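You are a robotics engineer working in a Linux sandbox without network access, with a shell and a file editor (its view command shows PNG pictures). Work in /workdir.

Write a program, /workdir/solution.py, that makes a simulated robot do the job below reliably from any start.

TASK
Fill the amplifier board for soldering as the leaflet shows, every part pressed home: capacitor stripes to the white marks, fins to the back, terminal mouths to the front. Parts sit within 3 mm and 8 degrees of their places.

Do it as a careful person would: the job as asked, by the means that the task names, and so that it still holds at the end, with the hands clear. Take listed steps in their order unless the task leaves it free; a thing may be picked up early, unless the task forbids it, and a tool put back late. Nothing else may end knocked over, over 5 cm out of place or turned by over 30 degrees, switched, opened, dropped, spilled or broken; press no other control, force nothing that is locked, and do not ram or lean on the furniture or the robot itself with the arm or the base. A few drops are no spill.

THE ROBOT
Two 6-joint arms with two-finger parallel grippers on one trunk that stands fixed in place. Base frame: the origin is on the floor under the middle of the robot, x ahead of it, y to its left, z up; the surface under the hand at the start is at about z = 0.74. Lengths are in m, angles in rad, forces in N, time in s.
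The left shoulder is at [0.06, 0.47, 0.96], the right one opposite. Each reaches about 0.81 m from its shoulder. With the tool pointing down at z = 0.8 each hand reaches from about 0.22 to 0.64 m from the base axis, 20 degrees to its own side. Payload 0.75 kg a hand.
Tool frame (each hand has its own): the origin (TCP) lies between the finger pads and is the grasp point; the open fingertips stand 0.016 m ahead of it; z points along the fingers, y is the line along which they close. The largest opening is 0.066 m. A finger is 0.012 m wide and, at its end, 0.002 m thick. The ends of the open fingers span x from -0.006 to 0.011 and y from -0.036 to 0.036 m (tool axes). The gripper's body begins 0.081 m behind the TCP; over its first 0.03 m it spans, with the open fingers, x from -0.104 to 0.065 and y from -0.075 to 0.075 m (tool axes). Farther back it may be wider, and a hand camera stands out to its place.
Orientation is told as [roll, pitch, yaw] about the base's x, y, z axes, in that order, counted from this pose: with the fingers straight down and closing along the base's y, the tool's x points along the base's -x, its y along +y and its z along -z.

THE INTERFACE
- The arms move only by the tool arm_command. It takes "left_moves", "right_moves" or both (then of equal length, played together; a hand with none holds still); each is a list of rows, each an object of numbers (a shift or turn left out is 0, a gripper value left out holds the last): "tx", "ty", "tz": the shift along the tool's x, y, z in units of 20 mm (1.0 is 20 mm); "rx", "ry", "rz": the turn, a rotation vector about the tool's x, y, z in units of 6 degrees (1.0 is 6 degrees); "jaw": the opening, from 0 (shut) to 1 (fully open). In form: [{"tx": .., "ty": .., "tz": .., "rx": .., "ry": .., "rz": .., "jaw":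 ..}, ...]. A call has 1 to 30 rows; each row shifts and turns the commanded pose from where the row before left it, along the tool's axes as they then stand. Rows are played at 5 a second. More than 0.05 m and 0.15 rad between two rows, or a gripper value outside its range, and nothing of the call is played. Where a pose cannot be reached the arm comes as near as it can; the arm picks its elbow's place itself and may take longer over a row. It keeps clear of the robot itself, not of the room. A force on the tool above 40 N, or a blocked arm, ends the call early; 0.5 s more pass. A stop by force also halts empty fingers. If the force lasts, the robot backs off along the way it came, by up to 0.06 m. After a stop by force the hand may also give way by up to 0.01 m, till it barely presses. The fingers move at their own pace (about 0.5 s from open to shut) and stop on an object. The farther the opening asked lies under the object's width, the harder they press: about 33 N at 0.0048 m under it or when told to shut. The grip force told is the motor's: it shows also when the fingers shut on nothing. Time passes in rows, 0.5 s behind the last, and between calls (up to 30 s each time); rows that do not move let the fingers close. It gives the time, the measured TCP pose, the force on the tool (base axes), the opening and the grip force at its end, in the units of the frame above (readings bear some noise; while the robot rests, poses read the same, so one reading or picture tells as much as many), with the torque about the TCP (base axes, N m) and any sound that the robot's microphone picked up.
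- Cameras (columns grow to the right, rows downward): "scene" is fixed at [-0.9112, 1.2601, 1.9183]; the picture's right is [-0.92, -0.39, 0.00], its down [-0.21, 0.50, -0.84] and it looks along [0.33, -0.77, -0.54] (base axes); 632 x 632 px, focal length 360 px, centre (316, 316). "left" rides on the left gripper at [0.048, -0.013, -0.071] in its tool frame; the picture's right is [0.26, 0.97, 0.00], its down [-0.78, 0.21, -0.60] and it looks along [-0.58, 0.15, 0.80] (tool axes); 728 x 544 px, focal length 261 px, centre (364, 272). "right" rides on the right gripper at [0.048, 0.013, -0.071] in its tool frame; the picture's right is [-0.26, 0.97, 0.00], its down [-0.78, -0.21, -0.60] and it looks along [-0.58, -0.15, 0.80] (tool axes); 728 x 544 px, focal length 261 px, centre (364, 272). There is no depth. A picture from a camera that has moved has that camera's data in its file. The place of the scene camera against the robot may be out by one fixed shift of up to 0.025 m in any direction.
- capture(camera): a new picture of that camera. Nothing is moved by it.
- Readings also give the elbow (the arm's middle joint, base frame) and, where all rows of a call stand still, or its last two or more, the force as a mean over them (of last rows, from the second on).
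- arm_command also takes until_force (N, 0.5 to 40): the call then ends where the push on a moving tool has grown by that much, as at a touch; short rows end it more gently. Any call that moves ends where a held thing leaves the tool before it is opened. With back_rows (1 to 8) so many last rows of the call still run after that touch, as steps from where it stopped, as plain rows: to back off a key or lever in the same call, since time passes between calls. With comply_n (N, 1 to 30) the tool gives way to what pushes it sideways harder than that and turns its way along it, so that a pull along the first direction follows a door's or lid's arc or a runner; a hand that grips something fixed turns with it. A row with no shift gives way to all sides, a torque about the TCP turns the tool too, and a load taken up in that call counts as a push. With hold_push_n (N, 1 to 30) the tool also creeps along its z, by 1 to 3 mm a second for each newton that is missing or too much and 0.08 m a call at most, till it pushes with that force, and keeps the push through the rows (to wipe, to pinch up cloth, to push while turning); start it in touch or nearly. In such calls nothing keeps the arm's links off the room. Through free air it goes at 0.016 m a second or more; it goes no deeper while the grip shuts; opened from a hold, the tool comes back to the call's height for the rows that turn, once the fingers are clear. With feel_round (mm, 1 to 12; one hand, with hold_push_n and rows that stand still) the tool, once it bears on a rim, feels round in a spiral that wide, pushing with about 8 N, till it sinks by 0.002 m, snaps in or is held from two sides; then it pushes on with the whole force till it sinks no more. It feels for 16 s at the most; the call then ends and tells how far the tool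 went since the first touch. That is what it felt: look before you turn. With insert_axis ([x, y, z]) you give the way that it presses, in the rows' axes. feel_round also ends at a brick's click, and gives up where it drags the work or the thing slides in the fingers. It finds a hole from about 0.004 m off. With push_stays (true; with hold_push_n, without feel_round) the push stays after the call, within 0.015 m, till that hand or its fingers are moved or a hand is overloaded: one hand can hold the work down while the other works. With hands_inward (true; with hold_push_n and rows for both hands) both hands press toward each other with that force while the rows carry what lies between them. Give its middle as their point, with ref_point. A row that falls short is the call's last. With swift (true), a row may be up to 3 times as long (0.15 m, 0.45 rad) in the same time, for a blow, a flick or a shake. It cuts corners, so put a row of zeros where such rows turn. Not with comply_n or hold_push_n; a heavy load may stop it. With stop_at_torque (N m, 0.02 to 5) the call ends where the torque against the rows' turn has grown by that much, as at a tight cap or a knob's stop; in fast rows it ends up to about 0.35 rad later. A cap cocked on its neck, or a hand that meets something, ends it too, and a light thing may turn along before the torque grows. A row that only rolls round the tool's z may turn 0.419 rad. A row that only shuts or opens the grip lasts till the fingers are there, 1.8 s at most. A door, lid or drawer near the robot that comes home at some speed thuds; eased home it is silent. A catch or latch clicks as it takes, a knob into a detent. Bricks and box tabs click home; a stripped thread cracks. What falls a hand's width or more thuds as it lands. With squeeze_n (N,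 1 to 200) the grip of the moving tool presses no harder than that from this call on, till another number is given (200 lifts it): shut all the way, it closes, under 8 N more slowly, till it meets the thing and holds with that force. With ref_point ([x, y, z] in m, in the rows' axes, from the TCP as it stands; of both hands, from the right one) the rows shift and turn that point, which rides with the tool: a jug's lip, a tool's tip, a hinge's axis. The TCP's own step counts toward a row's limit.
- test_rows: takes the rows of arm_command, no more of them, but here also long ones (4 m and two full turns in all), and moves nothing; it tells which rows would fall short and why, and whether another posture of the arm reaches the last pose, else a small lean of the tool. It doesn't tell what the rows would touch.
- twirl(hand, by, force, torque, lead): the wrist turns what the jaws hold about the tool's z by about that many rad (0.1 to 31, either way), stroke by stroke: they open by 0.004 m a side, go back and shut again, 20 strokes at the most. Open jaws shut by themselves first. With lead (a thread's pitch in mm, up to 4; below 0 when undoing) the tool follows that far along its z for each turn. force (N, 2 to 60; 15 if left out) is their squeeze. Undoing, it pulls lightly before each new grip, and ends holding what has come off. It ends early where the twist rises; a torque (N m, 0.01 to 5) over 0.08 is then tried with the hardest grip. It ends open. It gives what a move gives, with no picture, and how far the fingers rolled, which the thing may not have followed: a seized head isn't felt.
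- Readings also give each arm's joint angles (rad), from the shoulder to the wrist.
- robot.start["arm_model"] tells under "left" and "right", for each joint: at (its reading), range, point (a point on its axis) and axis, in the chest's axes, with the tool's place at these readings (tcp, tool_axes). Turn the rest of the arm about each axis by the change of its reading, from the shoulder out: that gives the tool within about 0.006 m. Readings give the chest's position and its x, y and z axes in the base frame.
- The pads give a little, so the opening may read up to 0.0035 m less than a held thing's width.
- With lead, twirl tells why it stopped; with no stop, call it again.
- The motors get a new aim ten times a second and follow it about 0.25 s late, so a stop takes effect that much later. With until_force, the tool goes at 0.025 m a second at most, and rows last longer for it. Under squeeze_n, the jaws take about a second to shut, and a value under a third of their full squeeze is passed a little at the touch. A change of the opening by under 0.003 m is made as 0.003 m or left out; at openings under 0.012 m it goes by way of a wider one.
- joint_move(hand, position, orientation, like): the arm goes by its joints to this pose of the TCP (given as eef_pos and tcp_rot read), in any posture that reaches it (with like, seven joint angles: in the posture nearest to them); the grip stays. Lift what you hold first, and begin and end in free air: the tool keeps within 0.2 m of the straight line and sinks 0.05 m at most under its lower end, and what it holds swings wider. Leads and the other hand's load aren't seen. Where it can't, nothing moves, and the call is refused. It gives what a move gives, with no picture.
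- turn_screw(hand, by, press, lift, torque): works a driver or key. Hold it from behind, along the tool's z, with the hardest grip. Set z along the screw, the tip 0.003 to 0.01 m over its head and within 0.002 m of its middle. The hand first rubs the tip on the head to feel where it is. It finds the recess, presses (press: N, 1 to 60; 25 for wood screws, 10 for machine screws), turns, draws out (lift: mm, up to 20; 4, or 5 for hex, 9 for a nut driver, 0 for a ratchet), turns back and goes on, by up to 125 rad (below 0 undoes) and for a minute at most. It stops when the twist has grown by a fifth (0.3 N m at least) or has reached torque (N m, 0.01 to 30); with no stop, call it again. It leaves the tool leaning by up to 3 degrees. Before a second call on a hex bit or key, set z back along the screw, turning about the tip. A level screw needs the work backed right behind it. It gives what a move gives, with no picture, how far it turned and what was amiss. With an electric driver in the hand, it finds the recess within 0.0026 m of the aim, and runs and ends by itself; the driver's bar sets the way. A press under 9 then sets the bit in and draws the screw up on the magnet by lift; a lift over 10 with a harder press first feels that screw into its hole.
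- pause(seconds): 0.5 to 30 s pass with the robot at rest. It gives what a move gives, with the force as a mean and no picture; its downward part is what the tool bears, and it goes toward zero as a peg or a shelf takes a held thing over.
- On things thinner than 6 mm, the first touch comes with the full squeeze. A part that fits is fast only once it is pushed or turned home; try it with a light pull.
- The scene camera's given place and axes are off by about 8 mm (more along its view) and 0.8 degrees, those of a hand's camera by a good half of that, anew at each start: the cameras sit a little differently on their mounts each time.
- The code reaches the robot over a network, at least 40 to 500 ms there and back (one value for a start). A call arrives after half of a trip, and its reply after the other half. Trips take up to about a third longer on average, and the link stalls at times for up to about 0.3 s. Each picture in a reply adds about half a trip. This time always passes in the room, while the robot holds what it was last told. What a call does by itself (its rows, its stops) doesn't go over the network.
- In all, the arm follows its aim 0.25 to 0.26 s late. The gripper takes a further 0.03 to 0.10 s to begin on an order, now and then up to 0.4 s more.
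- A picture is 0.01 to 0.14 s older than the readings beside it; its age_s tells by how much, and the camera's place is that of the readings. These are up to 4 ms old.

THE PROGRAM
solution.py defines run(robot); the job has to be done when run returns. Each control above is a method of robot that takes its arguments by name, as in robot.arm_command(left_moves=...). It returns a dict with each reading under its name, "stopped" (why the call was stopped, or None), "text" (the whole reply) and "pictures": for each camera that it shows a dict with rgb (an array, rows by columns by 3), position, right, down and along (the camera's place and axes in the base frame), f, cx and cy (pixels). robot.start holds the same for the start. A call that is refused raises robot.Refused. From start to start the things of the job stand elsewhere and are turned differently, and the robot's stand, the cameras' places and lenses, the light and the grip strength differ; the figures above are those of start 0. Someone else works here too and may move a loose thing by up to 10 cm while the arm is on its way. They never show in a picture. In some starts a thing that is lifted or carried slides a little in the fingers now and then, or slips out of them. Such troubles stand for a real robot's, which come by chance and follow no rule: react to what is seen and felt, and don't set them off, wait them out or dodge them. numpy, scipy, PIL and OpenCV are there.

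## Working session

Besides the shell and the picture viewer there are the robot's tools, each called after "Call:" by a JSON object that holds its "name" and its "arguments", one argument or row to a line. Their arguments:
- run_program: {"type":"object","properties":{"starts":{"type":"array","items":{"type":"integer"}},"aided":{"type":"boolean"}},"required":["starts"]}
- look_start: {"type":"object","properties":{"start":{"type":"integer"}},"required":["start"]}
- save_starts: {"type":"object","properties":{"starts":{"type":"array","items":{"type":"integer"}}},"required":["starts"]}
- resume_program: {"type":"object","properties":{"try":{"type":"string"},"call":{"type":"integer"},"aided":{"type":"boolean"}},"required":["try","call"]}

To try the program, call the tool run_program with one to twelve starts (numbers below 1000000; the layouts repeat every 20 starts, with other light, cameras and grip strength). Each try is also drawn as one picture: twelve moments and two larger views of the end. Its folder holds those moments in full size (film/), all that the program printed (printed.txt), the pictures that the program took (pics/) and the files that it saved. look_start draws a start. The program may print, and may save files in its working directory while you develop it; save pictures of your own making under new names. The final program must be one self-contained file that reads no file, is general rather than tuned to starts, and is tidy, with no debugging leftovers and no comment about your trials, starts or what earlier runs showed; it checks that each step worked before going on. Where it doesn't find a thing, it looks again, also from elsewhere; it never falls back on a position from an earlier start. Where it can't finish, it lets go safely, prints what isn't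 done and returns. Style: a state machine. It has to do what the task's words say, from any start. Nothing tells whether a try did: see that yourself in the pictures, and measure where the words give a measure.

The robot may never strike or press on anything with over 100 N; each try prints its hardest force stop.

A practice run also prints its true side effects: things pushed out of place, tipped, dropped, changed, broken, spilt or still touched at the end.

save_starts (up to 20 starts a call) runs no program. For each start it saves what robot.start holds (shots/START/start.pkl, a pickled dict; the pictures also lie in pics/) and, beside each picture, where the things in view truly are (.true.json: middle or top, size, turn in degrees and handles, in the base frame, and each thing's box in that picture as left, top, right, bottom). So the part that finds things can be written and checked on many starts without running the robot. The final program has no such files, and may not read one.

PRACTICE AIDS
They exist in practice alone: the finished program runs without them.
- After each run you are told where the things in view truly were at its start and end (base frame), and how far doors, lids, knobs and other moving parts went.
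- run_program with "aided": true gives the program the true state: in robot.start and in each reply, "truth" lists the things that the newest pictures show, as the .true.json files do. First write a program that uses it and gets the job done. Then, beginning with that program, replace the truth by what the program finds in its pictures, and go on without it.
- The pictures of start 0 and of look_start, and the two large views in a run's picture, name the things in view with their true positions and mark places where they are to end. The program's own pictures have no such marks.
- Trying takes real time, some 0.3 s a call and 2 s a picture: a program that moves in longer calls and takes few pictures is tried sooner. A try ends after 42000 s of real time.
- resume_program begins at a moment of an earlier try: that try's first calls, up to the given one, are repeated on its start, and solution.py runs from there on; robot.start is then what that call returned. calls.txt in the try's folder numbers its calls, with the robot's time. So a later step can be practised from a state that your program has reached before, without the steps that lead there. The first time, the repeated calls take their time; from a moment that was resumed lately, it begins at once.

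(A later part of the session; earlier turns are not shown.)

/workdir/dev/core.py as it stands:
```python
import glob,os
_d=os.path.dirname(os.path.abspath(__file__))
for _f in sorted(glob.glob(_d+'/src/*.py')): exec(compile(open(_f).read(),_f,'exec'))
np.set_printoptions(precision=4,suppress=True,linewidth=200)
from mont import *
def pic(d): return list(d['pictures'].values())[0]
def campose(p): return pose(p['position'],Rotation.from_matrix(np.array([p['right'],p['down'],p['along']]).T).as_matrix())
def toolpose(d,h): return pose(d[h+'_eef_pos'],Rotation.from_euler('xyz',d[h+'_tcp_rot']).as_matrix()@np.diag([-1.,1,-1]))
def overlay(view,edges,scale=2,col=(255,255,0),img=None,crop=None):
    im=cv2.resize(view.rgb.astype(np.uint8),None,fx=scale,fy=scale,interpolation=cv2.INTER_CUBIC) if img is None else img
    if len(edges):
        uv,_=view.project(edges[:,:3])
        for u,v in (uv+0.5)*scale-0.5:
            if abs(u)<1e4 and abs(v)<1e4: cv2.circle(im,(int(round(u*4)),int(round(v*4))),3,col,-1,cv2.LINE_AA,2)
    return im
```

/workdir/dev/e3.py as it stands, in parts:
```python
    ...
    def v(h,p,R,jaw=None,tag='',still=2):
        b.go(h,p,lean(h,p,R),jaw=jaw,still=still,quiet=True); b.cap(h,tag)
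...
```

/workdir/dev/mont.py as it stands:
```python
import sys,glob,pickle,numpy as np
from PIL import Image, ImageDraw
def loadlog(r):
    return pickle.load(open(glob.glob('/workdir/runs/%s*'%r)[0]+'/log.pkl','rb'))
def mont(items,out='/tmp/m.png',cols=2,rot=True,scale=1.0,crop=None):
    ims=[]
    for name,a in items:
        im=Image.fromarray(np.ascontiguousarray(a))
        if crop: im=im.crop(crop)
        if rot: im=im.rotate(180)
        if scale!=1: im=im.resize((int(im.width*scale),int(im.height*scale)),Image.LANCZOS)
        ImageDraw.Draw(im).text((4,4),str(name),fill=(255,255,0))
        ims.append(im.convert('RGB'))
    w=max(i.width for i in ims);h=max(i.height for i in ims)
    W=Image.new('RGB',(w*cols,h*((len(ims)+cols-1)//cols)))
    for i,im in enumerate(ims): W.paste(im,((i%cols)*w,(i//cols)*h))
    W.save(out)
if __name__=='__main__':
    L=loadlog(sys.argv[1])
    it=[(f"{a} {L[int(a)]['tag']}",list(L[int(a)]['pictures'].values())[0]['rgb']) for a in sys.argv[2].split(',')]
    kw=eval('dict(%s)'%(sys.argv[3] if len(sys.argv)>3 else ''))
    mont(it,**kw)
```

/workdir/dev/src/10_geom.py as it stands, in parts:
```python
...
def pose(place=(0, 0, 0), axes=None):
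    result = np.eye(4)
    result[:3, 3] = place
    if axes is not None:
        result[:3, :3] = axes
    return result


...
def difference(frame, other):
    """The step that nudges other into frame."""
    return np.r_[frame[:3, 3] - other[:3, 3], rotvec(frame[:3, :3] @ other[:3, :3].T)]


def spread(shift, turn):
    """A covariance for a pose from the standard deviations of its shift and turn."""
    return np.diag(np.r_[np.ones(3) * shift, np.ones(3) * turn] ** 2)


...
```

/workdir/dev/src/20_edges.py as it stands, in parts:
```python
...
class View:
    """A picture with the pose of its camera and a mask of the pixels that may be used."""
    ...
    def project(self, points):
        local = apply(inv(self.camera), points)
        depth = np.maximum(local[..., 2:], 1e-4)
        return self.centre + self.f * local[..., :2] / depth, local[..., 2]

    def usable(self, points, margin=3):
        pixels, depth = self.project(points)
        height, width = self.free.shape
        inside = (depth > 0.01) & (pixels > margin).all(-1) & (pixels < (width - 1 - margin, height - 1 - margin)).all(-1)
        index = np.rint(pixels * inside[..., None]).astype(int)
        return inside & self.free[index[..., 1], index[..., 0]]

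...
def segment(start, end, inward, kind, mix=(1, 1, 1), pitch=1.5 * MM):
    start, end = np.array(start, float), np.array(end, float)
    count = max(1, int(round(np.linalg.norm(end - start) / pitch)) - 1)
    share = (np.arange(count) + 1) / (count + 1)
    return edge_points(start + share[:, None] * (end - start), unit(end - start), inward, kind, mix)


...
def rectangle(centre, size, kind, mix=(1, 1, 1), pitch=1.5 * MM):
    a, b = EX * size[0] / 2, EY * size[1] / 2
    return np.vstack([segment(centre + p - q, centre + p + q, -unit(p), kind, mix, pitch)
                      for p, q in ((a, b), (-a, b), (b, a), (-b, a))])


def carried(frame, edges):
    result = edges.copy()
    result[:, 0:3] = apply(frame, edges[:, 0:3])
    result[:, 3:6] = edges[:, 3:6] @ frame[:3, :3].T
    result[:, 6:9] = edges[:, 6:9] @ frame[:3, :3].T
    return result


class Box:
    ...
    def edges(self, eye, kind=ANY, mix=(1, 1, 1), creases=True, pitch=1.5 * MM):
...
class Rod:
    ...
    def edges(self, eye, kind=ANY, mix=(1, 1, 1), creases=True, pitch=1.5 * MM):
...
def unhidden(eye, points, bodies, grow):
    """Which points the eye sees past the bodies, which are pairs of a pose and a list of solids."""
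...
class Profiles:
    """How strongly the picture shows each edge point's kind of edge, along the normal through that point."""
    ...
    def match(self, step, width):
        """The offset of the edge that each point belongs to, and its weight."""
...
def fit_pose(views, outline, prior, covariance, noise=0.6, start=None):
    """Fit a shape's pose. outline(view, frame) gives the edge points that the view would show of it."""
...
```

View /tmp/m.png

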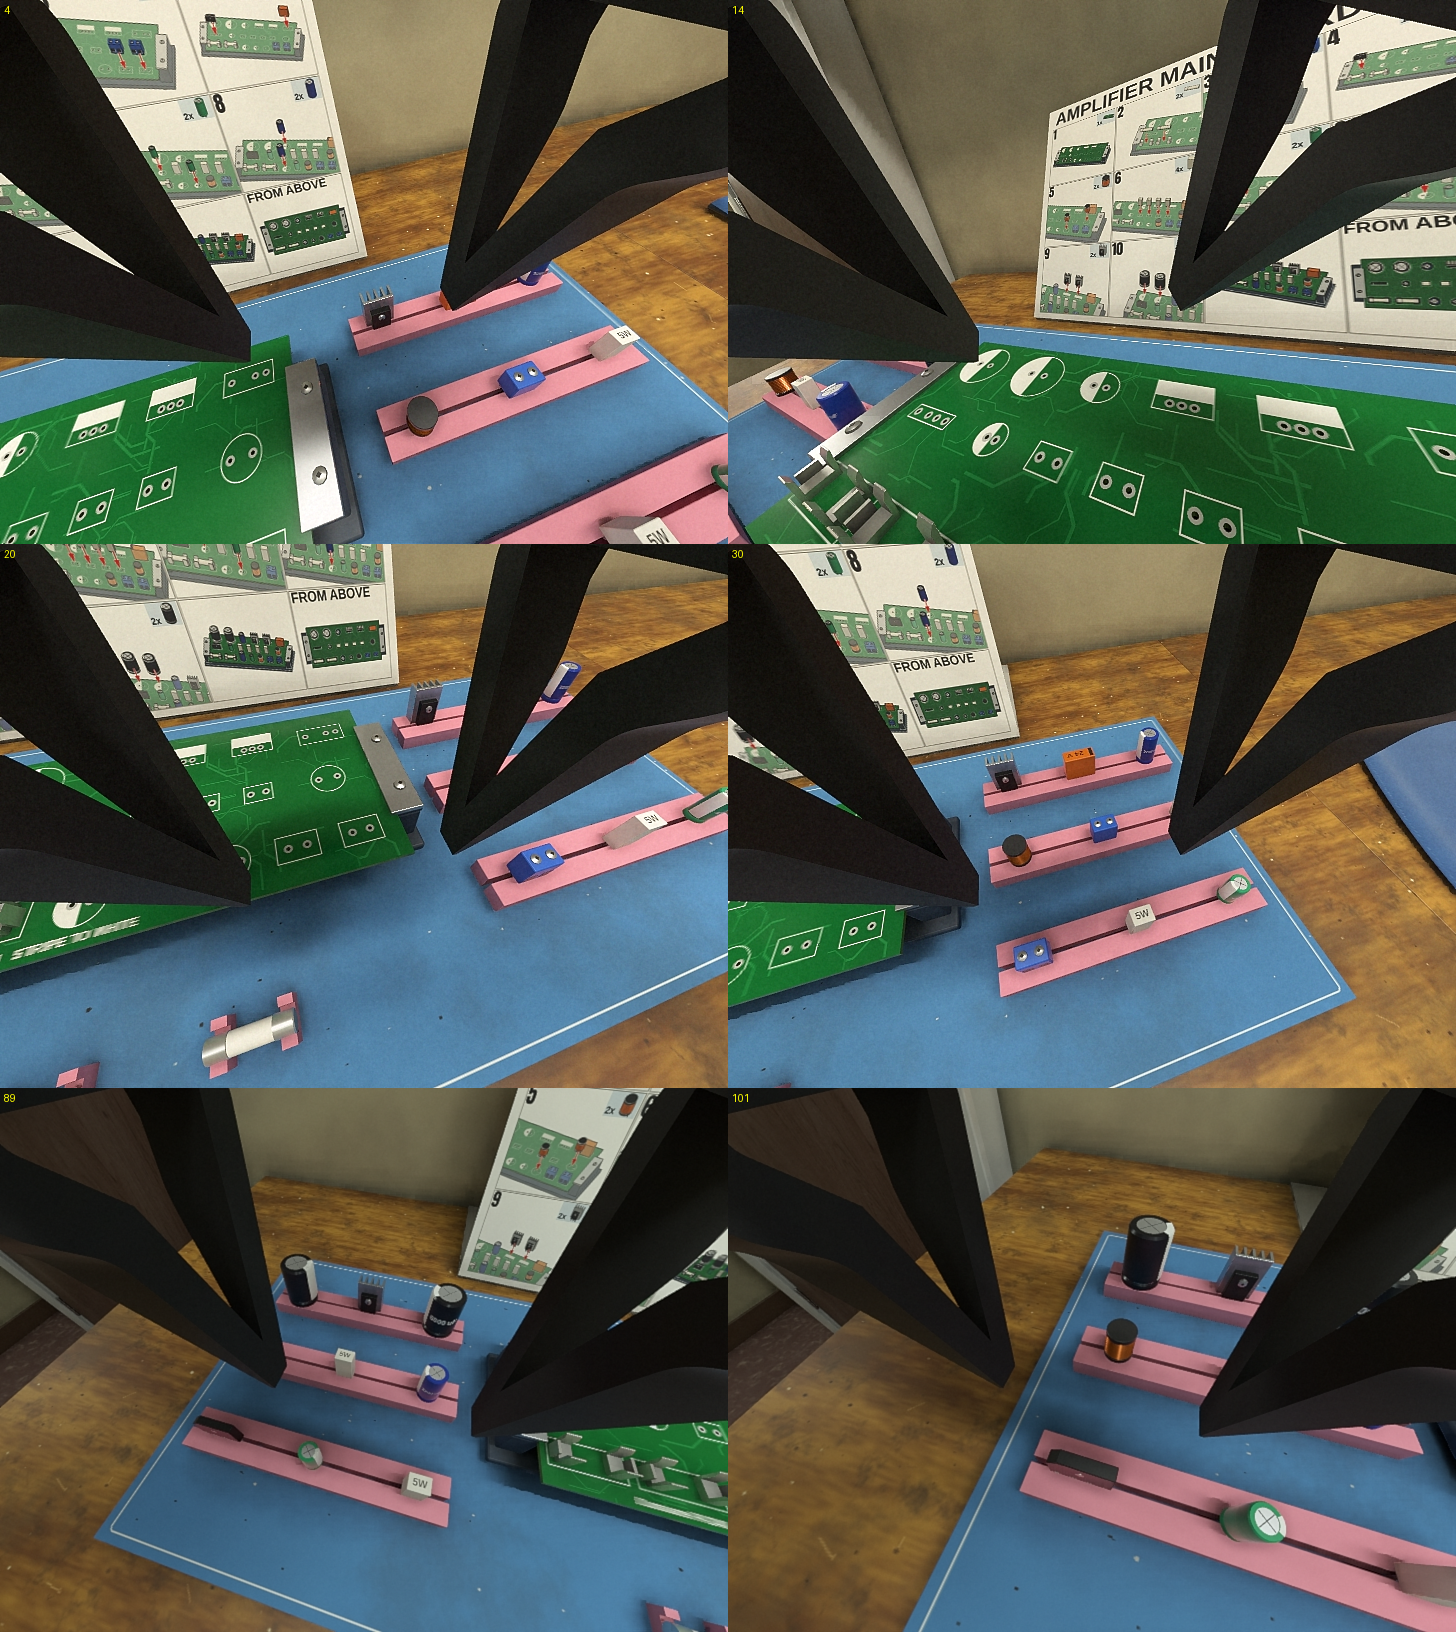

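```bash
cd /workdir/dev; cat vis0.py; python3 -c "
import pickle
P=pickle.load(open('poses1.pkl','rb')); print(type(P), list(P.items())[:1] if isinstance(P,dict) else P[:1]); print(list(P.keys()) if isinstance(P,dict) else len(P))
"; cat > /tmp/z.py <<'E'
import sys; sys.path.insert(0,'/workdir/dev')
from core import *
L=loadlog('006_start6')
def crop(i,P,half=60,s=4,g=0.7):
    p=pic(L[i]); v=View(p,campose(p)); uv,d=v.project(np.array(P)); u,w=uv
    M=np.array([[-s,0,s*u+half*s],[0,-s,s*w+half*s]])
    im=cv2.warpAffine(p['rgb'],M,(2*half*s,2*half*s),flags=cv2.INTER_CUBIC)
    return (i,((im/255)**g*255).astype(np.uint8))
mont([crop(60,[.459,-.045,.764]),crop(119,[.459,.045,.764]),crop(18,[.459,-.045,.764]),crop(79,[.532,.112,.795]),crop(79,[.532,.062,.795]),crop(81,[.532,.09,.795]),crop(83,[.532,.09,.795]),crop(67,[.532,.09,.795]),crop(77,[.532,.07,.795])],cols=3,rot=False)
E
python3 /tmp/z.py
```

```text
import numpy as np, cv2
from kin import *
def campose(p):
    R=np.array([p['right'],p['down'],p['along']]).T
    return np.array(p['position'],float),Ro.from_matrix(R).as_matrix()
def proj(P,c,R,f=260.8,cx=363.5,cy=271.5):
    X=(P-c)@R
    return np.stack([cx+f*X[...,0]/X[...,2],cy+f*X[...,1]/X[...,2]],-1),X[...,2]
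def ortho(rgb,c,R,z,x0,x1,y0,y1,res=0.00025,f=260.8):
    # top-down view as seen from the robot: up = +x, left = +y
    xs=np.arange(x1,x0,-res); ys=np.arange(y1,y0,-res)
    P=np.stack(np.broadcast_arrays(xs[:,None],ys[None,:],z),-1)
    uv,d=proj(P,c,R,f); uv[d<=0]=-9
    return cv2.remap(rgb,uv[...,0].astype(np.float32),uv[...,1].astype(np.float32),cv2.INTER_CUBIC)
def pic(d): return list(d['pictures'].values())[0]
<class 'list'> [('004', 9, 'right', array([ 0.47787249, -0.11608447,  0.91459946]), array([[-0.20330956,  0.55373504,  0.80749163],
       [ 0.97910828,  0.11792154,  0.16565471],
       [-0.00349184,  0.82430093, -0.56614114]]))]
22
```

View /tmp/m.png

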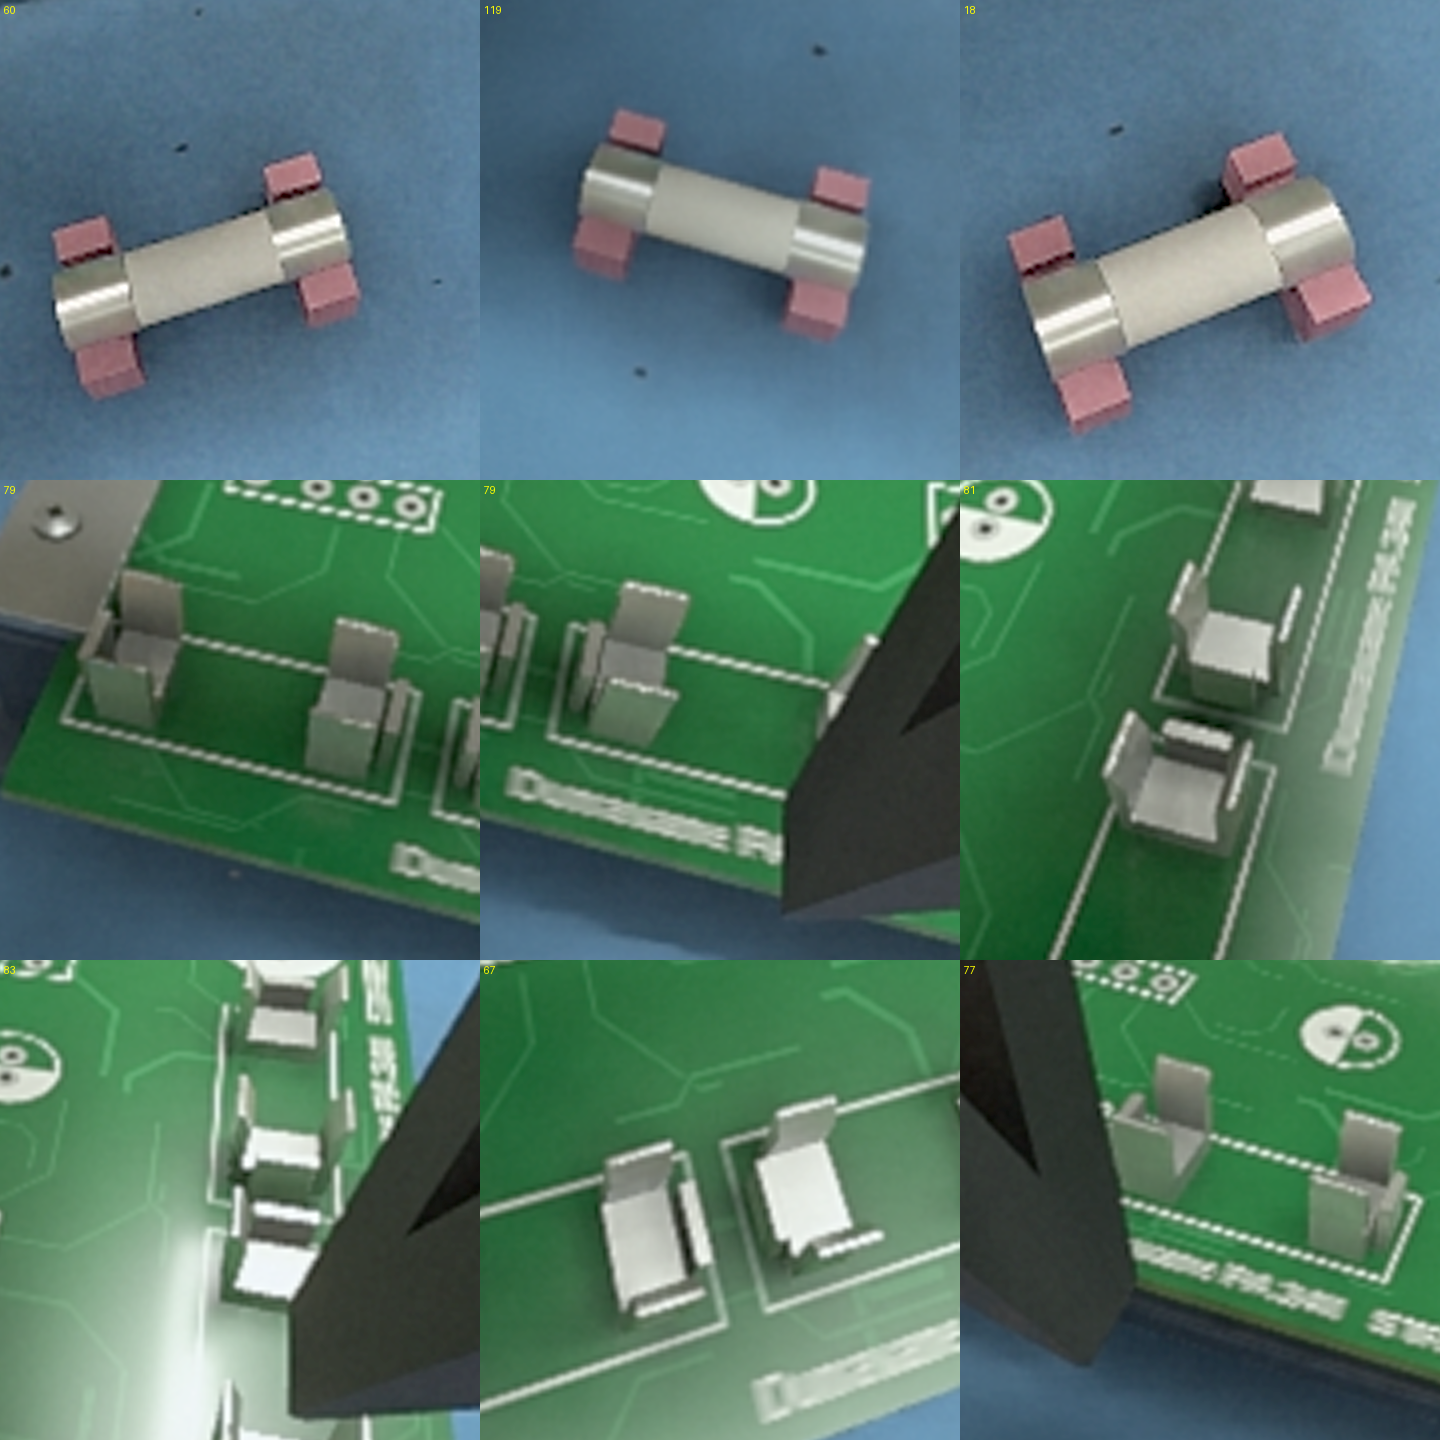

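```bash
cd /workdir/dev; cat > wm0.py <<'E'
from core import *
WHITE=(1,0.3,1)
PINS={'big':(5,-5),'medium':(3.75,-3.75),'slim':(2.75,-2.75),'coil':(6,-6),'resistor':(4.5,-4.5),'terminal':(5,-5),'transistor':(5.5,0,-5.5),'relay':(11,-4,-11),'rectifier':(12.5,2.5,-5,-12.5),'fuse':()}
PL=[('big',43,113),('big',43,66),('medium',43,23),('transistor',41,-20),('transistor',41,-64),('relay',43,-112),('rectifier',0,110),('slim',0,62),('resistor',0,28),('resistor',0,-3),('resistor',0,-34),('resistor',0,-65),('coil',0,-108),('fuse',-43,112.5),('fuse',-43,61.7),('medium',-43,18),('slim',-43,-15),('coil',-43,-47),('terminal',-43,-82),('terminal',-43,-117)]
P0=dict(big=16.9,medium=10.9,coil=10.9,slim=8.2,resx=12.8,resy=17,terx=15.8,tery=22.8,relx=15.8,rely=32,recx=9,recy=33,trax=18.4,tray=27.2,trao=4.8,traf=3.8,fusx=18,fusy=46,f1=112.5,f2=61.7,fx=-43,pad=2.5,hole=1.2,lw=0.35,
 pz=38.,px=10.,py=0.,ex=65.,ey=140.,th=1.6,
 sw=14.,s0=185.,s1=375.,sh=13.,slot=1.5,bi=6.,bx=155.,by=400.,cy=14.5,cl=3.5,ci=5.5,co=10.,ch=10.,cx=-106.)
def pcb_edges(p):
    E=[]
    for k,x,y in PL:
        if k=='fuse': y=p['f1'] if y>100 else p['f2']; x=p['fx']
        c=np.array([x,y,0.])*MM
        if k in('big','medium','slim'):
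            r=p[k]*MM
            E+=[arc(c,r,LINE,WHITE,(np.pi+0.1,2*np.pi-0.1)),arc(c,r+p['lw']*MM,STEP,WHITE,(0,np.pi)),segment(c+EX*r,c+EX*2.5*MM,EY,STEP,WHITE),segment(c-EX*r,c-EX*2.5*MM,EY,STEP,WHITE)]
        elif k=='coil': E.append(arc(c,p[k]*MM,LINE,WHITE))
        elif k=='transistor':
            a,b,m,w=(p['trao']-p['trax']/2)*MM,(p['trao']+p['trax']/2+p['lw'])*MM,p['traf']*MM,p['tray']/2*MM
            E+=[segment(c+[a,-w,0],c+[a,w,0],EX,LINE,WHITE),rectangle(c+EX*(m+b)/2,(b-m,2*w+2*p['lw']*MM),STEP,WHITE)]
            E+=[segment(c+[a,s*w,0],c+[m,s*w,0],EY,LINE,WHITE) for s in(-1,1)]
        else: E.append(rectangle(c,(p[k[:3]+'x']*MM,p[k[:3]+'y']*MM),LINE,WHITE))
        for o in PINS[k]:
            E.append(arc(c+EY*o*MM,p['hole']*MM,STEP,(-1,-1,-1)))
            if not(k in('big','medium','slim') and o>0): E.append(arc(c+EY*o*MM,p['pad']*MM,STEP,WHITE,pitch=2.5*MM))
    E.append(segment(np.array([p['ex'],-138,0])*MM,np.array([p['ex'],138,0])*MM,-EX,STEP,(0,1,-1),4*MM))
    E.append(segment(np.array([-p['ex'],-138,-p['th']])*MM,np.array([-p['ex'],138,-p['th']])*MM,EX,STEP,(0,1,-1),4*MM))
    return carried(pose(np.array([p['px'],p['py'],p['pz']])*MM),np.vstack(E))
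def solids(p):
    S=[Box((x-p['sw'],s*p['s0'],0),(x+p['sw'],s*p['s1'],p['sh'])) for x in(-75,0,75) for s in(-1,1)]
    S+=[Box((p['cx']+a*p['ci'],s*45+b*p['cy']-p['cl'],0),(p['cx']+a*p['co'],s*45+b*p['cy']+p['cl'],p['ch'])) for s in(-1,1) for a in(-1,1) for b in(-1,1)]
    return S
HID=[Box((-55,-140,34),(75,140,37)),Box((-35,134,0),(55,162,43)),Box((-35,-134,0),(55,-162,43))]
for y in (112.5,61.7):
    for b in(-1,1): HID.append(Box((-33-8,y+b*10,38),(-33+8,y+b*22,54)))
import json
for t in json.load(open('../shots/0/pics/000_scene.true.json'))['things']: pass
PARTS=[(.64,.21,15,15,42),(.64,.35,15,15,42),(.565,.21,9,9,32),(.64,-.35,9,9,32),(.49,.28,7,7,24),(.49,-.35,7,7,24),(.49,.21,5,7,26),(.565,.28,5,7,26),(.49,-.28,5,7,26),(.565,-.35,5,7,26),(.565,.35,9,9,21),(.565,-.21,9,9,21),(.645,.28,8,12,32),(.645,-.21,8,12,32),(.64,-.28,7,15,25),(.49,.35,3,15,21),(.49,-.21,7,10,19),(.565,-.28,7,10,19)]
for x,y,a,b,h in PARTS: HID.append(Box((x*1e3-565-a,y*1e3-b,13),(x*1e3-565+a,y*1e3+b,13+h)))
for s in(-1,1): HID.append(Box((-111,s*26,7),(-101,s*64,17)))
def board_edges(p,eye):
    E=[rectangle(np.zeros(3),(2*p['bx']*MM,2*p['by']*MM),STEP,(-1,0,1),5*MM),rectangle(np.zeros(3),(2*(p['bx']-p['bi'])*MM,2*(p['by']-p['bi'])*MM),LINE,(1,1,0),5*MM)]
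    for b in solids(p): E.append(b.edges(eye,STEP,(1,0,-0.7),pitch=(2.47 if b.high[1]-b.low[1]>0.05 else 1.3)*MM))
    for x in(-75,0,75):
        for s in(-1,1):
            for a in(-1,1): E.append(segment(np.array([x+a*p['slot'],s*186,p['sh']])*MM,np.array([x+a*p['slot'],s*374,p['sh']])*MM,a*EX,STEP,(1,0.5,0.5),3*MM))
    return np.vstack(E)
def world(p,eye): return np.vstack([pcb_edges(p),board_edges(p,eye)])
def darkmask(v):
    m=ndimage.uniform_filter(v.rgb.max(2),5)<45
    m=ndimage.binary_opening(m,iterations=4); return ~ndimage.binary_dilation(m,iterations=4)
def visible(v,E,p):
    eye=v.camera[:3,3]; ok=v.usable(E[:,:3]); i=np.where(ok)[0]
    ok[i]=unhidden(eye,E[i,:3],[(np.eye(4),HID)],0.5*MM)&unhidden(eye,E[i,:3],[(np.eye(4),solids(p))],-0.2*MM)&(np.linalg.norm(E[i,:3]-eye,axis=1)<0.33)
    return ok
JB=pose((0.565,0,0.752))
def locate(p,pc,P=P0,sig=(8*MM,3*DEG),C=None):
    C=inv(JB)@campose(pc) if C is None else C
    v=View(pc,C); v.free=darkmask(v)
    pv=pose(C[:3,3]); E=world(p,C[:3,3])
    def outline(view,X):
        W=X@inv(pv); view.camera=inv(W)@C; ok=visible(view,E,p); view.camera=C
        return carried(W,E[ok])
    f=fit_pose([v],outline,pv,spread(*sig)); v.camera=inv(f.frame@inv(pv))@C
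    return v,f
if __name__=='__main__':
    import time
    L=loadlog('006_start6'); it=[]
    for i in range(1,len(L)):
        if not L[i].get('pictures'): continue
        t=time.time(); v,f=locate(P0,pic(L[i])); d=difference(JB@v.camera,campose(pic(L[i])))
        print(i,(d[:3]*1e3).round(1),np.degrees(d[3:]).round(1),round(f.agreement,2),int(f.support),round(time.time()-t,2))
        if i in(4,20,30,101): E=world(P0,v.camera[:3,3]); it.append((i,overlay(v,E[visible(v,E,P0)],1.3)))
    mont(it)
E
python3 wm0.py
```

```text
4 [ 8.3 -5.1 -8.1] [ 1.1  0.9 -2.2] 0.46 673 0.24
6 [10.4 -3.1 -7.9] [ 1.7  0.8 -2.1] 0.6 805 0.21
8 [10.3 -1.3 -7.8] [ 1.4  1.  -2.1] 0.61 841 0.21
10 [10.6  1.8 -8.3] [ 1.2  0.5 -2.8] 0.32 359 0.17
12 [12.2 -0.2 -3.8] [ 1.9  1.1 -2.4] 0.61 445 0.15
14 [13.1  2.  -8.9] [ 1.2  0.6 -3. ] 0.29 287 0.18
16 [11.9  0.6 -6.5] [ 1.5  1.6 -2.3] 0.61 812 0.2
18 [10.4 -5.9 -5.9] [ 1.   2.1 -2.2] 0.54 647 0.18
20 [ 8.4 -4.8 -7.4] [ 0.4  1.5 -2.2] 0.45 565 0.19
22 [  4.3   3.6 -10.5] [ 1.7  0.8 -2.2] 0.55 695 0.21
24 [  5.1   3.6 -10.3] [ 2.   0.7 -2.1] 0.61 717 0.2
26 [ 5.3  4.9 -8.4] [ 2.4  1.1 -2. ] 0.64 688 0.19
28 [  1.5   2.7 -10.6] [ 2.4  1.6 -1.9] 0.58 713 0.2
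30 [ 7.4 -3.6 -7.6] [ 0.9  0.9 -2.6] 0.46 525 0.17
32 [ 8.2 -6.  -8.3] [ 1.2  0.8 -2.7] 0.47 406 0.15
34 [ 7.2 -7.4 -9.5] [ 1.4  0.4 -2.3] 0.45 291 0.13
36 [11.2 -6.3 -6.5] [ 1.7  1.1 -2.3] 0.63 244 0.1
38 [  9.7  -2.  -10.6] [-0.2  0.5 -2.3] 0.42 127 0.09
40 [ 8.1 -5.8 -8.6] [ 1.4  0.6 -2.5] 0.43 264 0.12
42 [ 8.  -5.3 -8.7] [ 1.4  0.6 -2.9] 0.45 357 0.15
44 [ 7.4 -4.6 -7.7] [ 0.9  1.  -2.6] 0.42 417 0.16
46 [ 8.5 -3.4 -5.1] [ 1.3  1.5 -2.2] 0.41 360 0.16
48 [  8.5  -3.4 -12.8] [ 1.9 -1.1 -2.3] 0.5 207 0.11
50 [ 4.3  2.  -9. ] [ 1.7  0.9 -2.4] 0.38 405 0.21
52 [-5.3  0.  -9.7] [ 2.5  1.1 -2.6] 0.29 335 0.19
54 [ 8.8 -2.1 -5.3] [ 1.4  1.3 -2.3] 0.42 361 0.15
56 [ 1.  -9.7 -6.8] [ 1.4  1.5 -2.2] 0.4 327 0.14
58 [ 7.2 -5.1 -6.9] [ 1.1  1.1 -2.8] 0.48 497 0.16
60 [ 9.1 -5.8 -6.8] [ 0.7  1.8 -2.2] 0.5 651 0.2
63 [ 4.5  4.5 -6.1] [-2.1  1.3  0.7] 0.5 736 0.21
65 [ 6.7  3.8 -6.1] [-2.2  1.1  0.6] 0.59 773 0.19
67 [ 6.4  2.7 -5.8] [-2.1  1.3  0.5] 0.62 902 0.21
69 [ 7.6  1.7 -4.9] [-2.   1.1  0.8] 0.6 750 0.19
71 [ 8.6  1.9 -4. ] [-2.1  0.9  0.9] 0.6 450 0.14
73 [ 8.7  0.9 -3.2] [-2.   1.3  1. ] 0.52 586 0.19
75 [ 8.   0.8 -4.5] [-1.9  1.8  0.9] 0.61 793 0.21
77 [ 5.4  5.7 -2.8] [-2.3  2.6  0.5] 0.51 606 0.19
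79 [ 3.1  5.  -4.2] [-2.   1.9  0.6] 0.4 448 0.18
81 [ 5.6 -0.6 -7. ] [-1.9  1.9  0.8] 0.51 630 0.21
83 [ 4.6 -0.7 -8.8] [-2.2  0.5  0.7] 0.57 598 0.19
85 [ 5.7 -1.7 -6.4] [-2.3  0.6  1. ] 0.61 663 0.2
87 [ 3.  -1.1 -7.7] [-2.5  0.6  0.9] 0.56 689 0.19
89 [ 3.2  4.6 -5.1] [-2.3  1.3  1.1] 0.46 486 0.16
91 [ 4.   5.3 -7. ] [-2.2  0.9  1.4] 0.45 379 0.15
93 [ 4.1  6.5 -7.2] [-2.4  0.9  0.9] 0.47 289 0.12
95 [ 6.9  6.3 -5.2] [-2.4  1.3  0.8] 0.6 214 0.1
97 [  2.3   8.7 -10.7] [-2.8 -0.7  0.5] 0.5 152 0.09
99 [ 3.6  6.2 -8.7] [-2.4  0.4  1.2] 0.44 240 0.11
101 [ 3.1  5.  -7.1] [-2.3  0.7  1.6] 0.4 298 0.14
103 [ 3.4  4.5 -5.5] [-2.2  1.3  1.2] 0.43 375 0.15
105 [ 4.3  1.8 -3. ] [-2.3  1.8  0.7] 0.37 328 0.15
107 [ 4.9  1.1 -9.4] [-2.4 -0.3  0.8] 0.51 223 0.1
109 [ 2.9  2.  -8.3] [-2.   0.5  1. ] 0.38 363 0.2
111 [-2.5  2.4 -7.4] [-2.4 -0.   1.2] 0.35 371 0.18
113 [ 5.1  2.3 -3.7] [-2.2  1.5  0.9] 0.46 387 0.15
115 [-0.9  6.6 -3.9] [-3.   1.   0.9] 0.37 292 0.15
117 [ 3.1  4.5 -4.8] [-2.3  1.4  1.5] 0.44 425 0.16
119 [ 4.3  4.9 -3.4] [-2.2  2.4  0.7] 0.52 626 0.19
```

View /tmp/m.png

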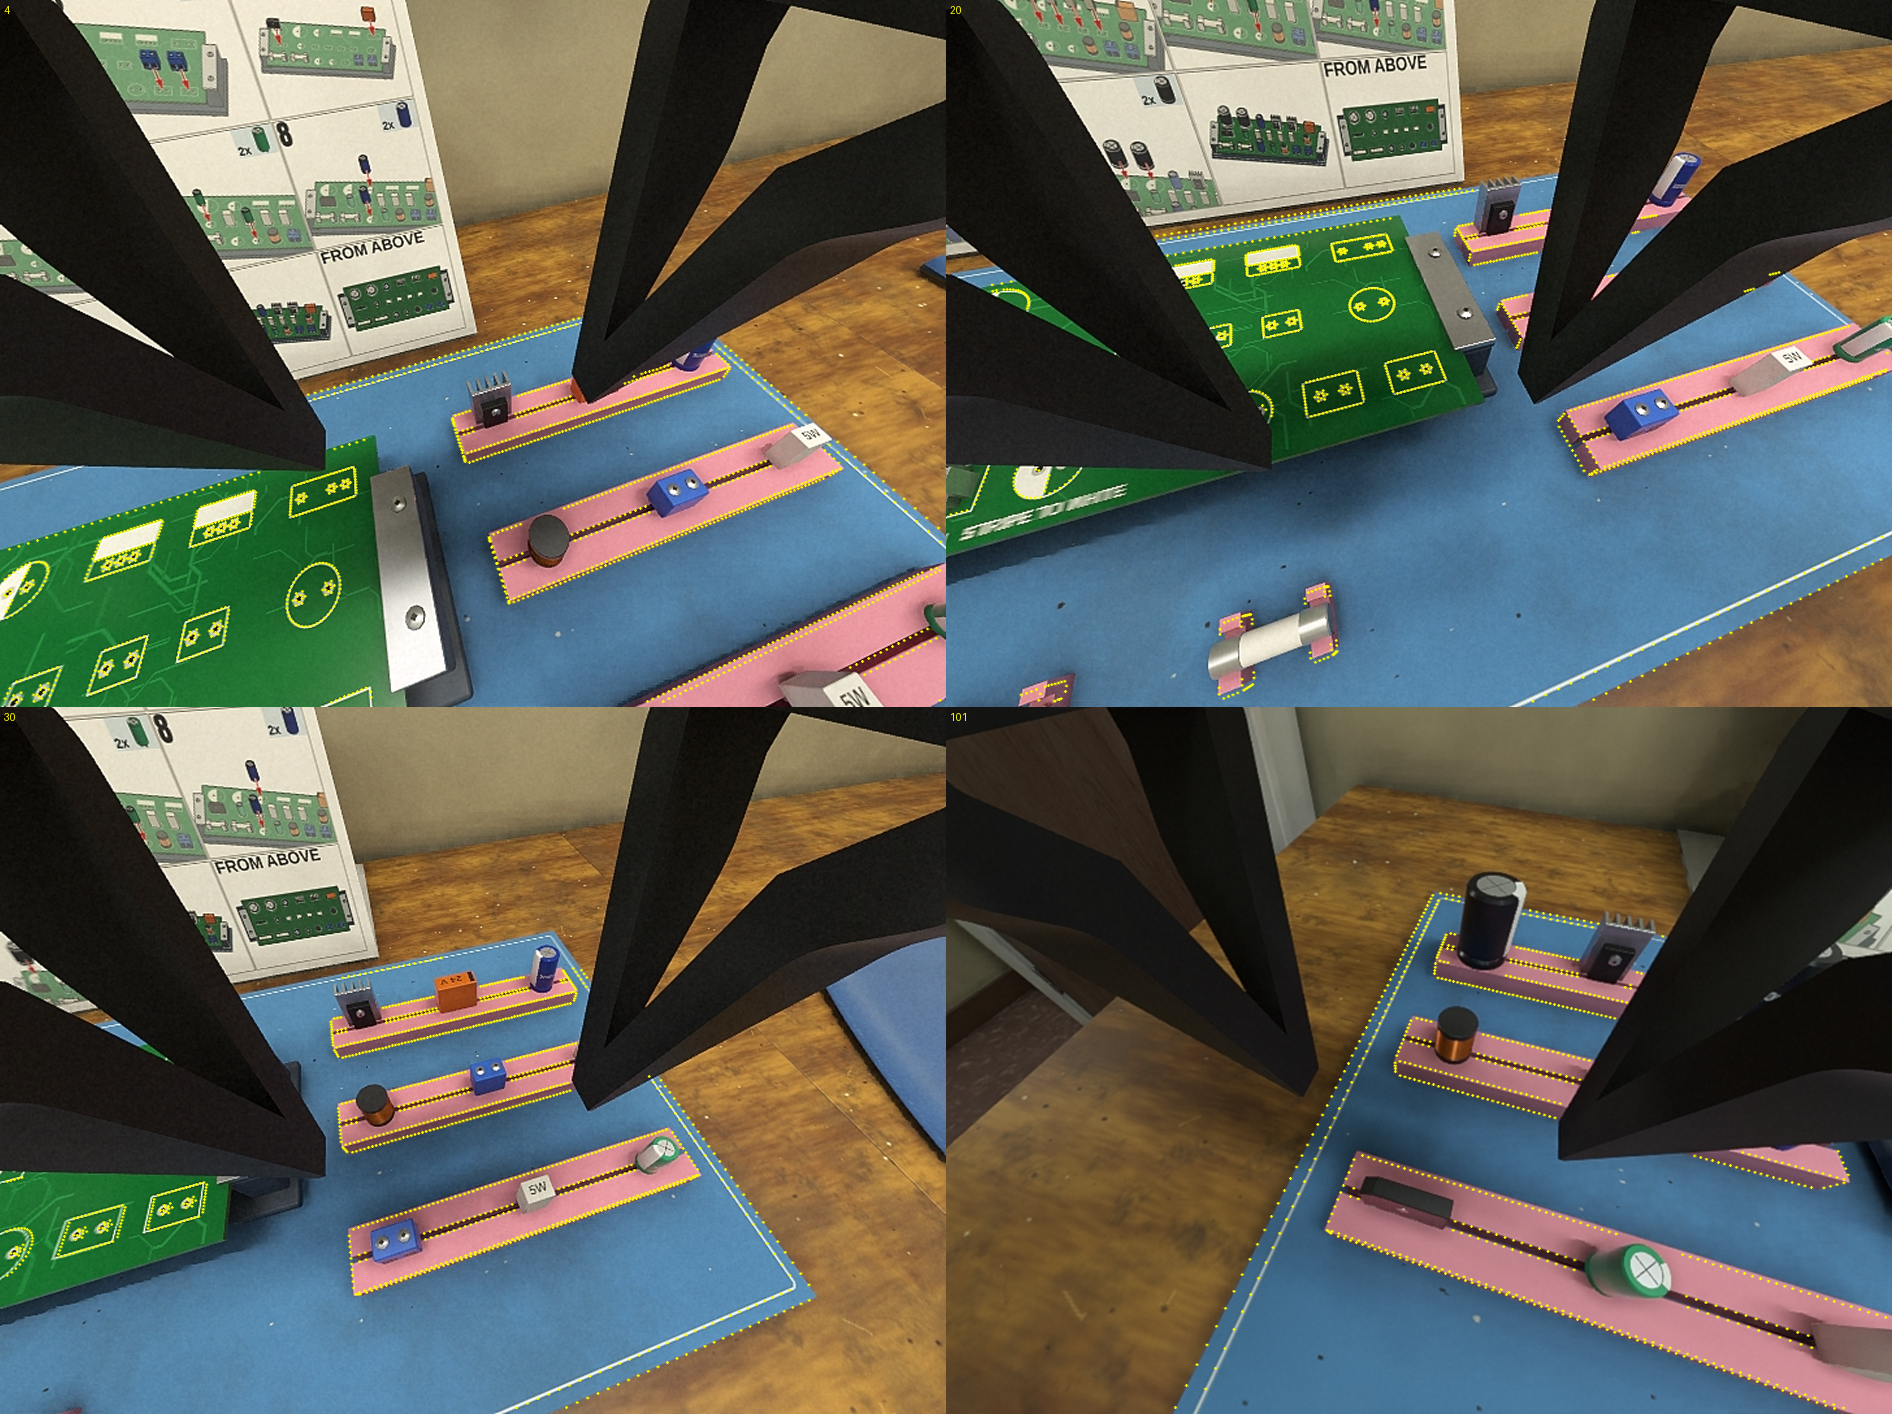

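```bash
cd /workdir/dev; cat > ba4.py <<'E'
from wm0 import *
import pickle
pics=[]
for r in ('006_start6','007_start8','007_start12','004_start2'):
    L=loadlog(r)
    for i in range(1,len(L)):
        if L[i].get('pictures') and 'scene' not in L[i]['pictures'] and pic(L[i])['position'][2]<1.0: pics.append((r,i,pic(L[i])))
    del L
p=dict(P0); p.update(pz=39.5,sw=13.5,bi=8)
keys=[k for k in p if k not in('ey',)]
Cs=[None]*len(pics)
for it in range(7):
    H=np.eye(len(keys))*0.2; g=np.zeros(len(keys)); ag=[]
    for j,(r,i,pc) in enumerate(pics):
        v,f=locate(p,pc,C=Cs[j],sig=(8*MM,3*DEG) if it<2 else (1.5*MM,0.5*DEG))
        ag.append(f.agreement)
        if f.agreement<0.3: continue
        if it>0: Cs[j]=v.camera
        eye=v.camera[:3,3]; E=world(p,eye); ok=np.where(visible(v,E,p))[0]
        pr=Profiles(v,E[ok],eye,6); fo,w=pr.match(np.zeros(6),[3,3,2,2,1.5,1,1][it]); idx=ok[pr.index]
        Jp=np.zeros((len(idx),len(keys)))
        for n,k in enumerate(keys):
            for d in (1e-4,-1e-4):
                q=dict(p); q[k]+=d; E2=world(q,eye)
                if len(E2)==len(E): Jp[:,n]=((E2[idx,:3]-E[idx,:3])*pr.jacobian[:,:3]).sum(1)/d; break
        Jc=pr.jacobian; A=Jc.T@(Jc*w[:,None])+np.eye(6)*1e-3; B=Jc.T@(Jp*w[:,None])
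        H+=Jp.T@(Jp*w[:,None])-B.T@np.linalg.solve(A,B); g+=Jp.T@(fo*w)-B.T@np.linalg.solve(A,Jc.T@(fo*w))
    d=np.linalg.solve(H,g)
    for k,x in zip(keys,d): p[k]=round(float(p[k]+x),3)
    print(it,np.median(ag).round(3),np.min(ag).round(2),{k:round(p[k],2) for k in keys} if it in(2,6) else abs(d).max(),flush=True)
pickle.dump((p,{(r,i):C for (r,i,_),C in zip(pics,Cs)}),open('wm.pkl','wb'))
E
time python3 ba4.py
```

```text
Traceback (most recent call last):
  File "/workdir/dev/ba4.py", line 20, in <module>
    pr=Profiles(v,E[ok],eye,6); fo,w=pr.match(np.zeros(6),[3,3,2,2,1.5,1,1][it]); idx=ok[pr.index]
  File "/workdir/dev/src/20_edges.py", line 171, in __init__
    colour = sum(view.colours(line + side * tangent[:, None]) for side in (-1, 0, 1)) / 3
             ~~~^^^^^^^^^^^^^^^^^^^^^^^^^^^^^^^^^^^^^^^^^^^^^^^^^^^^^^^^^^^^^^^^^^^^^
  File "/workdir/dev/src/20_edges.py", line 171, in <genexpr>
    colour = sum(view.colours(line + side * tangent[:, None]) for side in (-1, 0, 1)) / 3
                 ~~~~~~~~~~~~^^^^^^^^^^^^^^^^^^^^^^^^^^^^^^^^
  File "/workdir/dev/src/20_edges.py", line 29, in colours
    grid = pixels.astype(np.float32).reshape(len(pixels), -1, 2)
ValueError: cannot reshape array of size 0 into shape (0,newaxis,2)

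real	0m59.074s
user	1m19.001s
sys	0m0.464s
```

```bash
cd /workdir/dev; sed -i 's/if f.agreement<0.3: continue/if f.agreement<0.3 or f.support<60: continue/' ba4.py; sed -i 's/for it in range(7)/for it in range(7)/' ba4.py; export OMP_NUM_THREADS=1 OPENBLAS_NUM_THREADS=1; time python3 ba4.py
```

```text
Traceback (most recent call last):
  File "/workdir/dev/ba4.py", line 20, in <module>
    pr=Profiles(v,E[ok],eye,6); fo,w=pr.match(np.zeros(6),[3,3,2,2,1.5,1,1][it]); idx=ok[pr.index]
  File "/workdir/dev/src/20_edges.py", line 171, in __init__
    colour = sum(view.colours(line + side * tangent[:, None]) for side in (-1, 0, 1)) / 3
             ~~~^^^^^^^^^^^^^^^^^^^^^^^^^^^^^^^^^^^^^^^^^^^^^^^^^^^^^^^^^^^^^^^^^^^^^
  File "/workdir/dev/src/20_edges.py", line 171, in <genexpr>
    colour = sum(view.colours(line + side * tangent[:, None]) for side in (-1, 0, 1)) / 3
                 ~~~~~~~~~~~~^^^^^^^^^^^^^^^^^^^^^^^^^^^^^^^^
  File "/workdir/dev/src/20_edges.py", line 29, in colours
    grid = pixels.astype(np.float32).reshape(len(pixels), -1, 2)
ValueError: cannot reshape array of size 0 into shape (0,newaxis,2)

real	0m59.844s
user	0m59.391s
sys	0m0.436s
```

```bash
cd /workdir/dev; python3 - <<'E'
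s=open('ba4.py').read()
s=s.replace("        pr=Profiles","        if len(ok)<50: print('few',r,i,f.agreement,f.support); Cs[j]=None; continue\n        pr=Profiles")
open('ba4.py','w').write(s)
E
export OMP_NUM_THREADS=1 OPENBLAS_NUM_THREADS=1; time python3 ba4.py
```

```text
few 004_start2 15 0.8990040461389637 106.98148149053668
0 0.471 0.0 1.6530320310864863
1 0.686 0.0 0.6073140700818995
2 0.783 0.0 {'big': 16.76, 'medium': 10.76, 'coil': 10.74, 'slim': 8.25, 'resx': 12.57, 'resy': 16.64, 'terx': 15.57, 'tery': 22.5, 'relx': 15.69, 'rely': 31.59, 'recx': 8.57, 'recy': 32.52, 'trax': 18.02, 'tray': 26.65, 'trao': 4.68, 'traf': 3.89, 'fusx': 17.73, 'fusy': 45.71, 'f1': 113.02, 'f2': 62.01, 'fx': -43.03, 'pad': 2.4, 'hole': 0.89, 'lw': 0.43, 'pz': 39.82, 'px': 9.08, 'py': -0.01, 'ex': 65.25, 'th': -0.94, 'sw': 14.97, 's0': 185.08, 's1': 374.83, 'sh': 12.51, 'slot': 1.42, 'bi': 6.22, 'bx': 154.53, 'by': 399.33, 'cy': 15.02, 'cl': 3.59, 'ci': 4.71, 'co': 10.1, 'ch': 10.7, 'cx': -105.02}
3 0.797 0.0 0.7168334837869572
4 0.802 0.0 0.8528011301104256
5 0.808 0.0 0.49681165660572496
6 0.808 0.0 {'big': 16.77, 'medium': 10.76, 'coil': 10.74, 'slim': 8.24, 'resx': 12.57, 'resy': 16.64, 'terx': 15.57, 'tery': 22.5, 'relx': 15.7, 'rely': 31.59, 'recx': 8.57, 'recy': 32.54, 'trax': 18.03, 'tray': 26.66, 'trao': 4.74, 'traf': 3.94, 'fusx': 17.72, 'fusy': 45.73, 'f1': 112.98, 'f2': 61.99, 'fx': -43.0, 'pad': 2.4, 'hole': 0.89, 'lw': 0.42, 'pz': 39.77, 'px': 9.03, 'py': -0.01, 'ex': 65.8, 'th': -3.28, 'sw': 14.99, 's0': 185.07, 's1': 374.84, 'sh': 12.48, 'slot': 1.42, 'bi': 6.23, 'bx': 154.51, 'by': 399.3, 'cy': 15.01, 'cl': 3.62, 'ci': 4.92, 'co': 10.03, 'ch': 10.67, 'cx': -104.85}
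real	7m31.713s
user	7m27.072s
sys	0m2.962s
```

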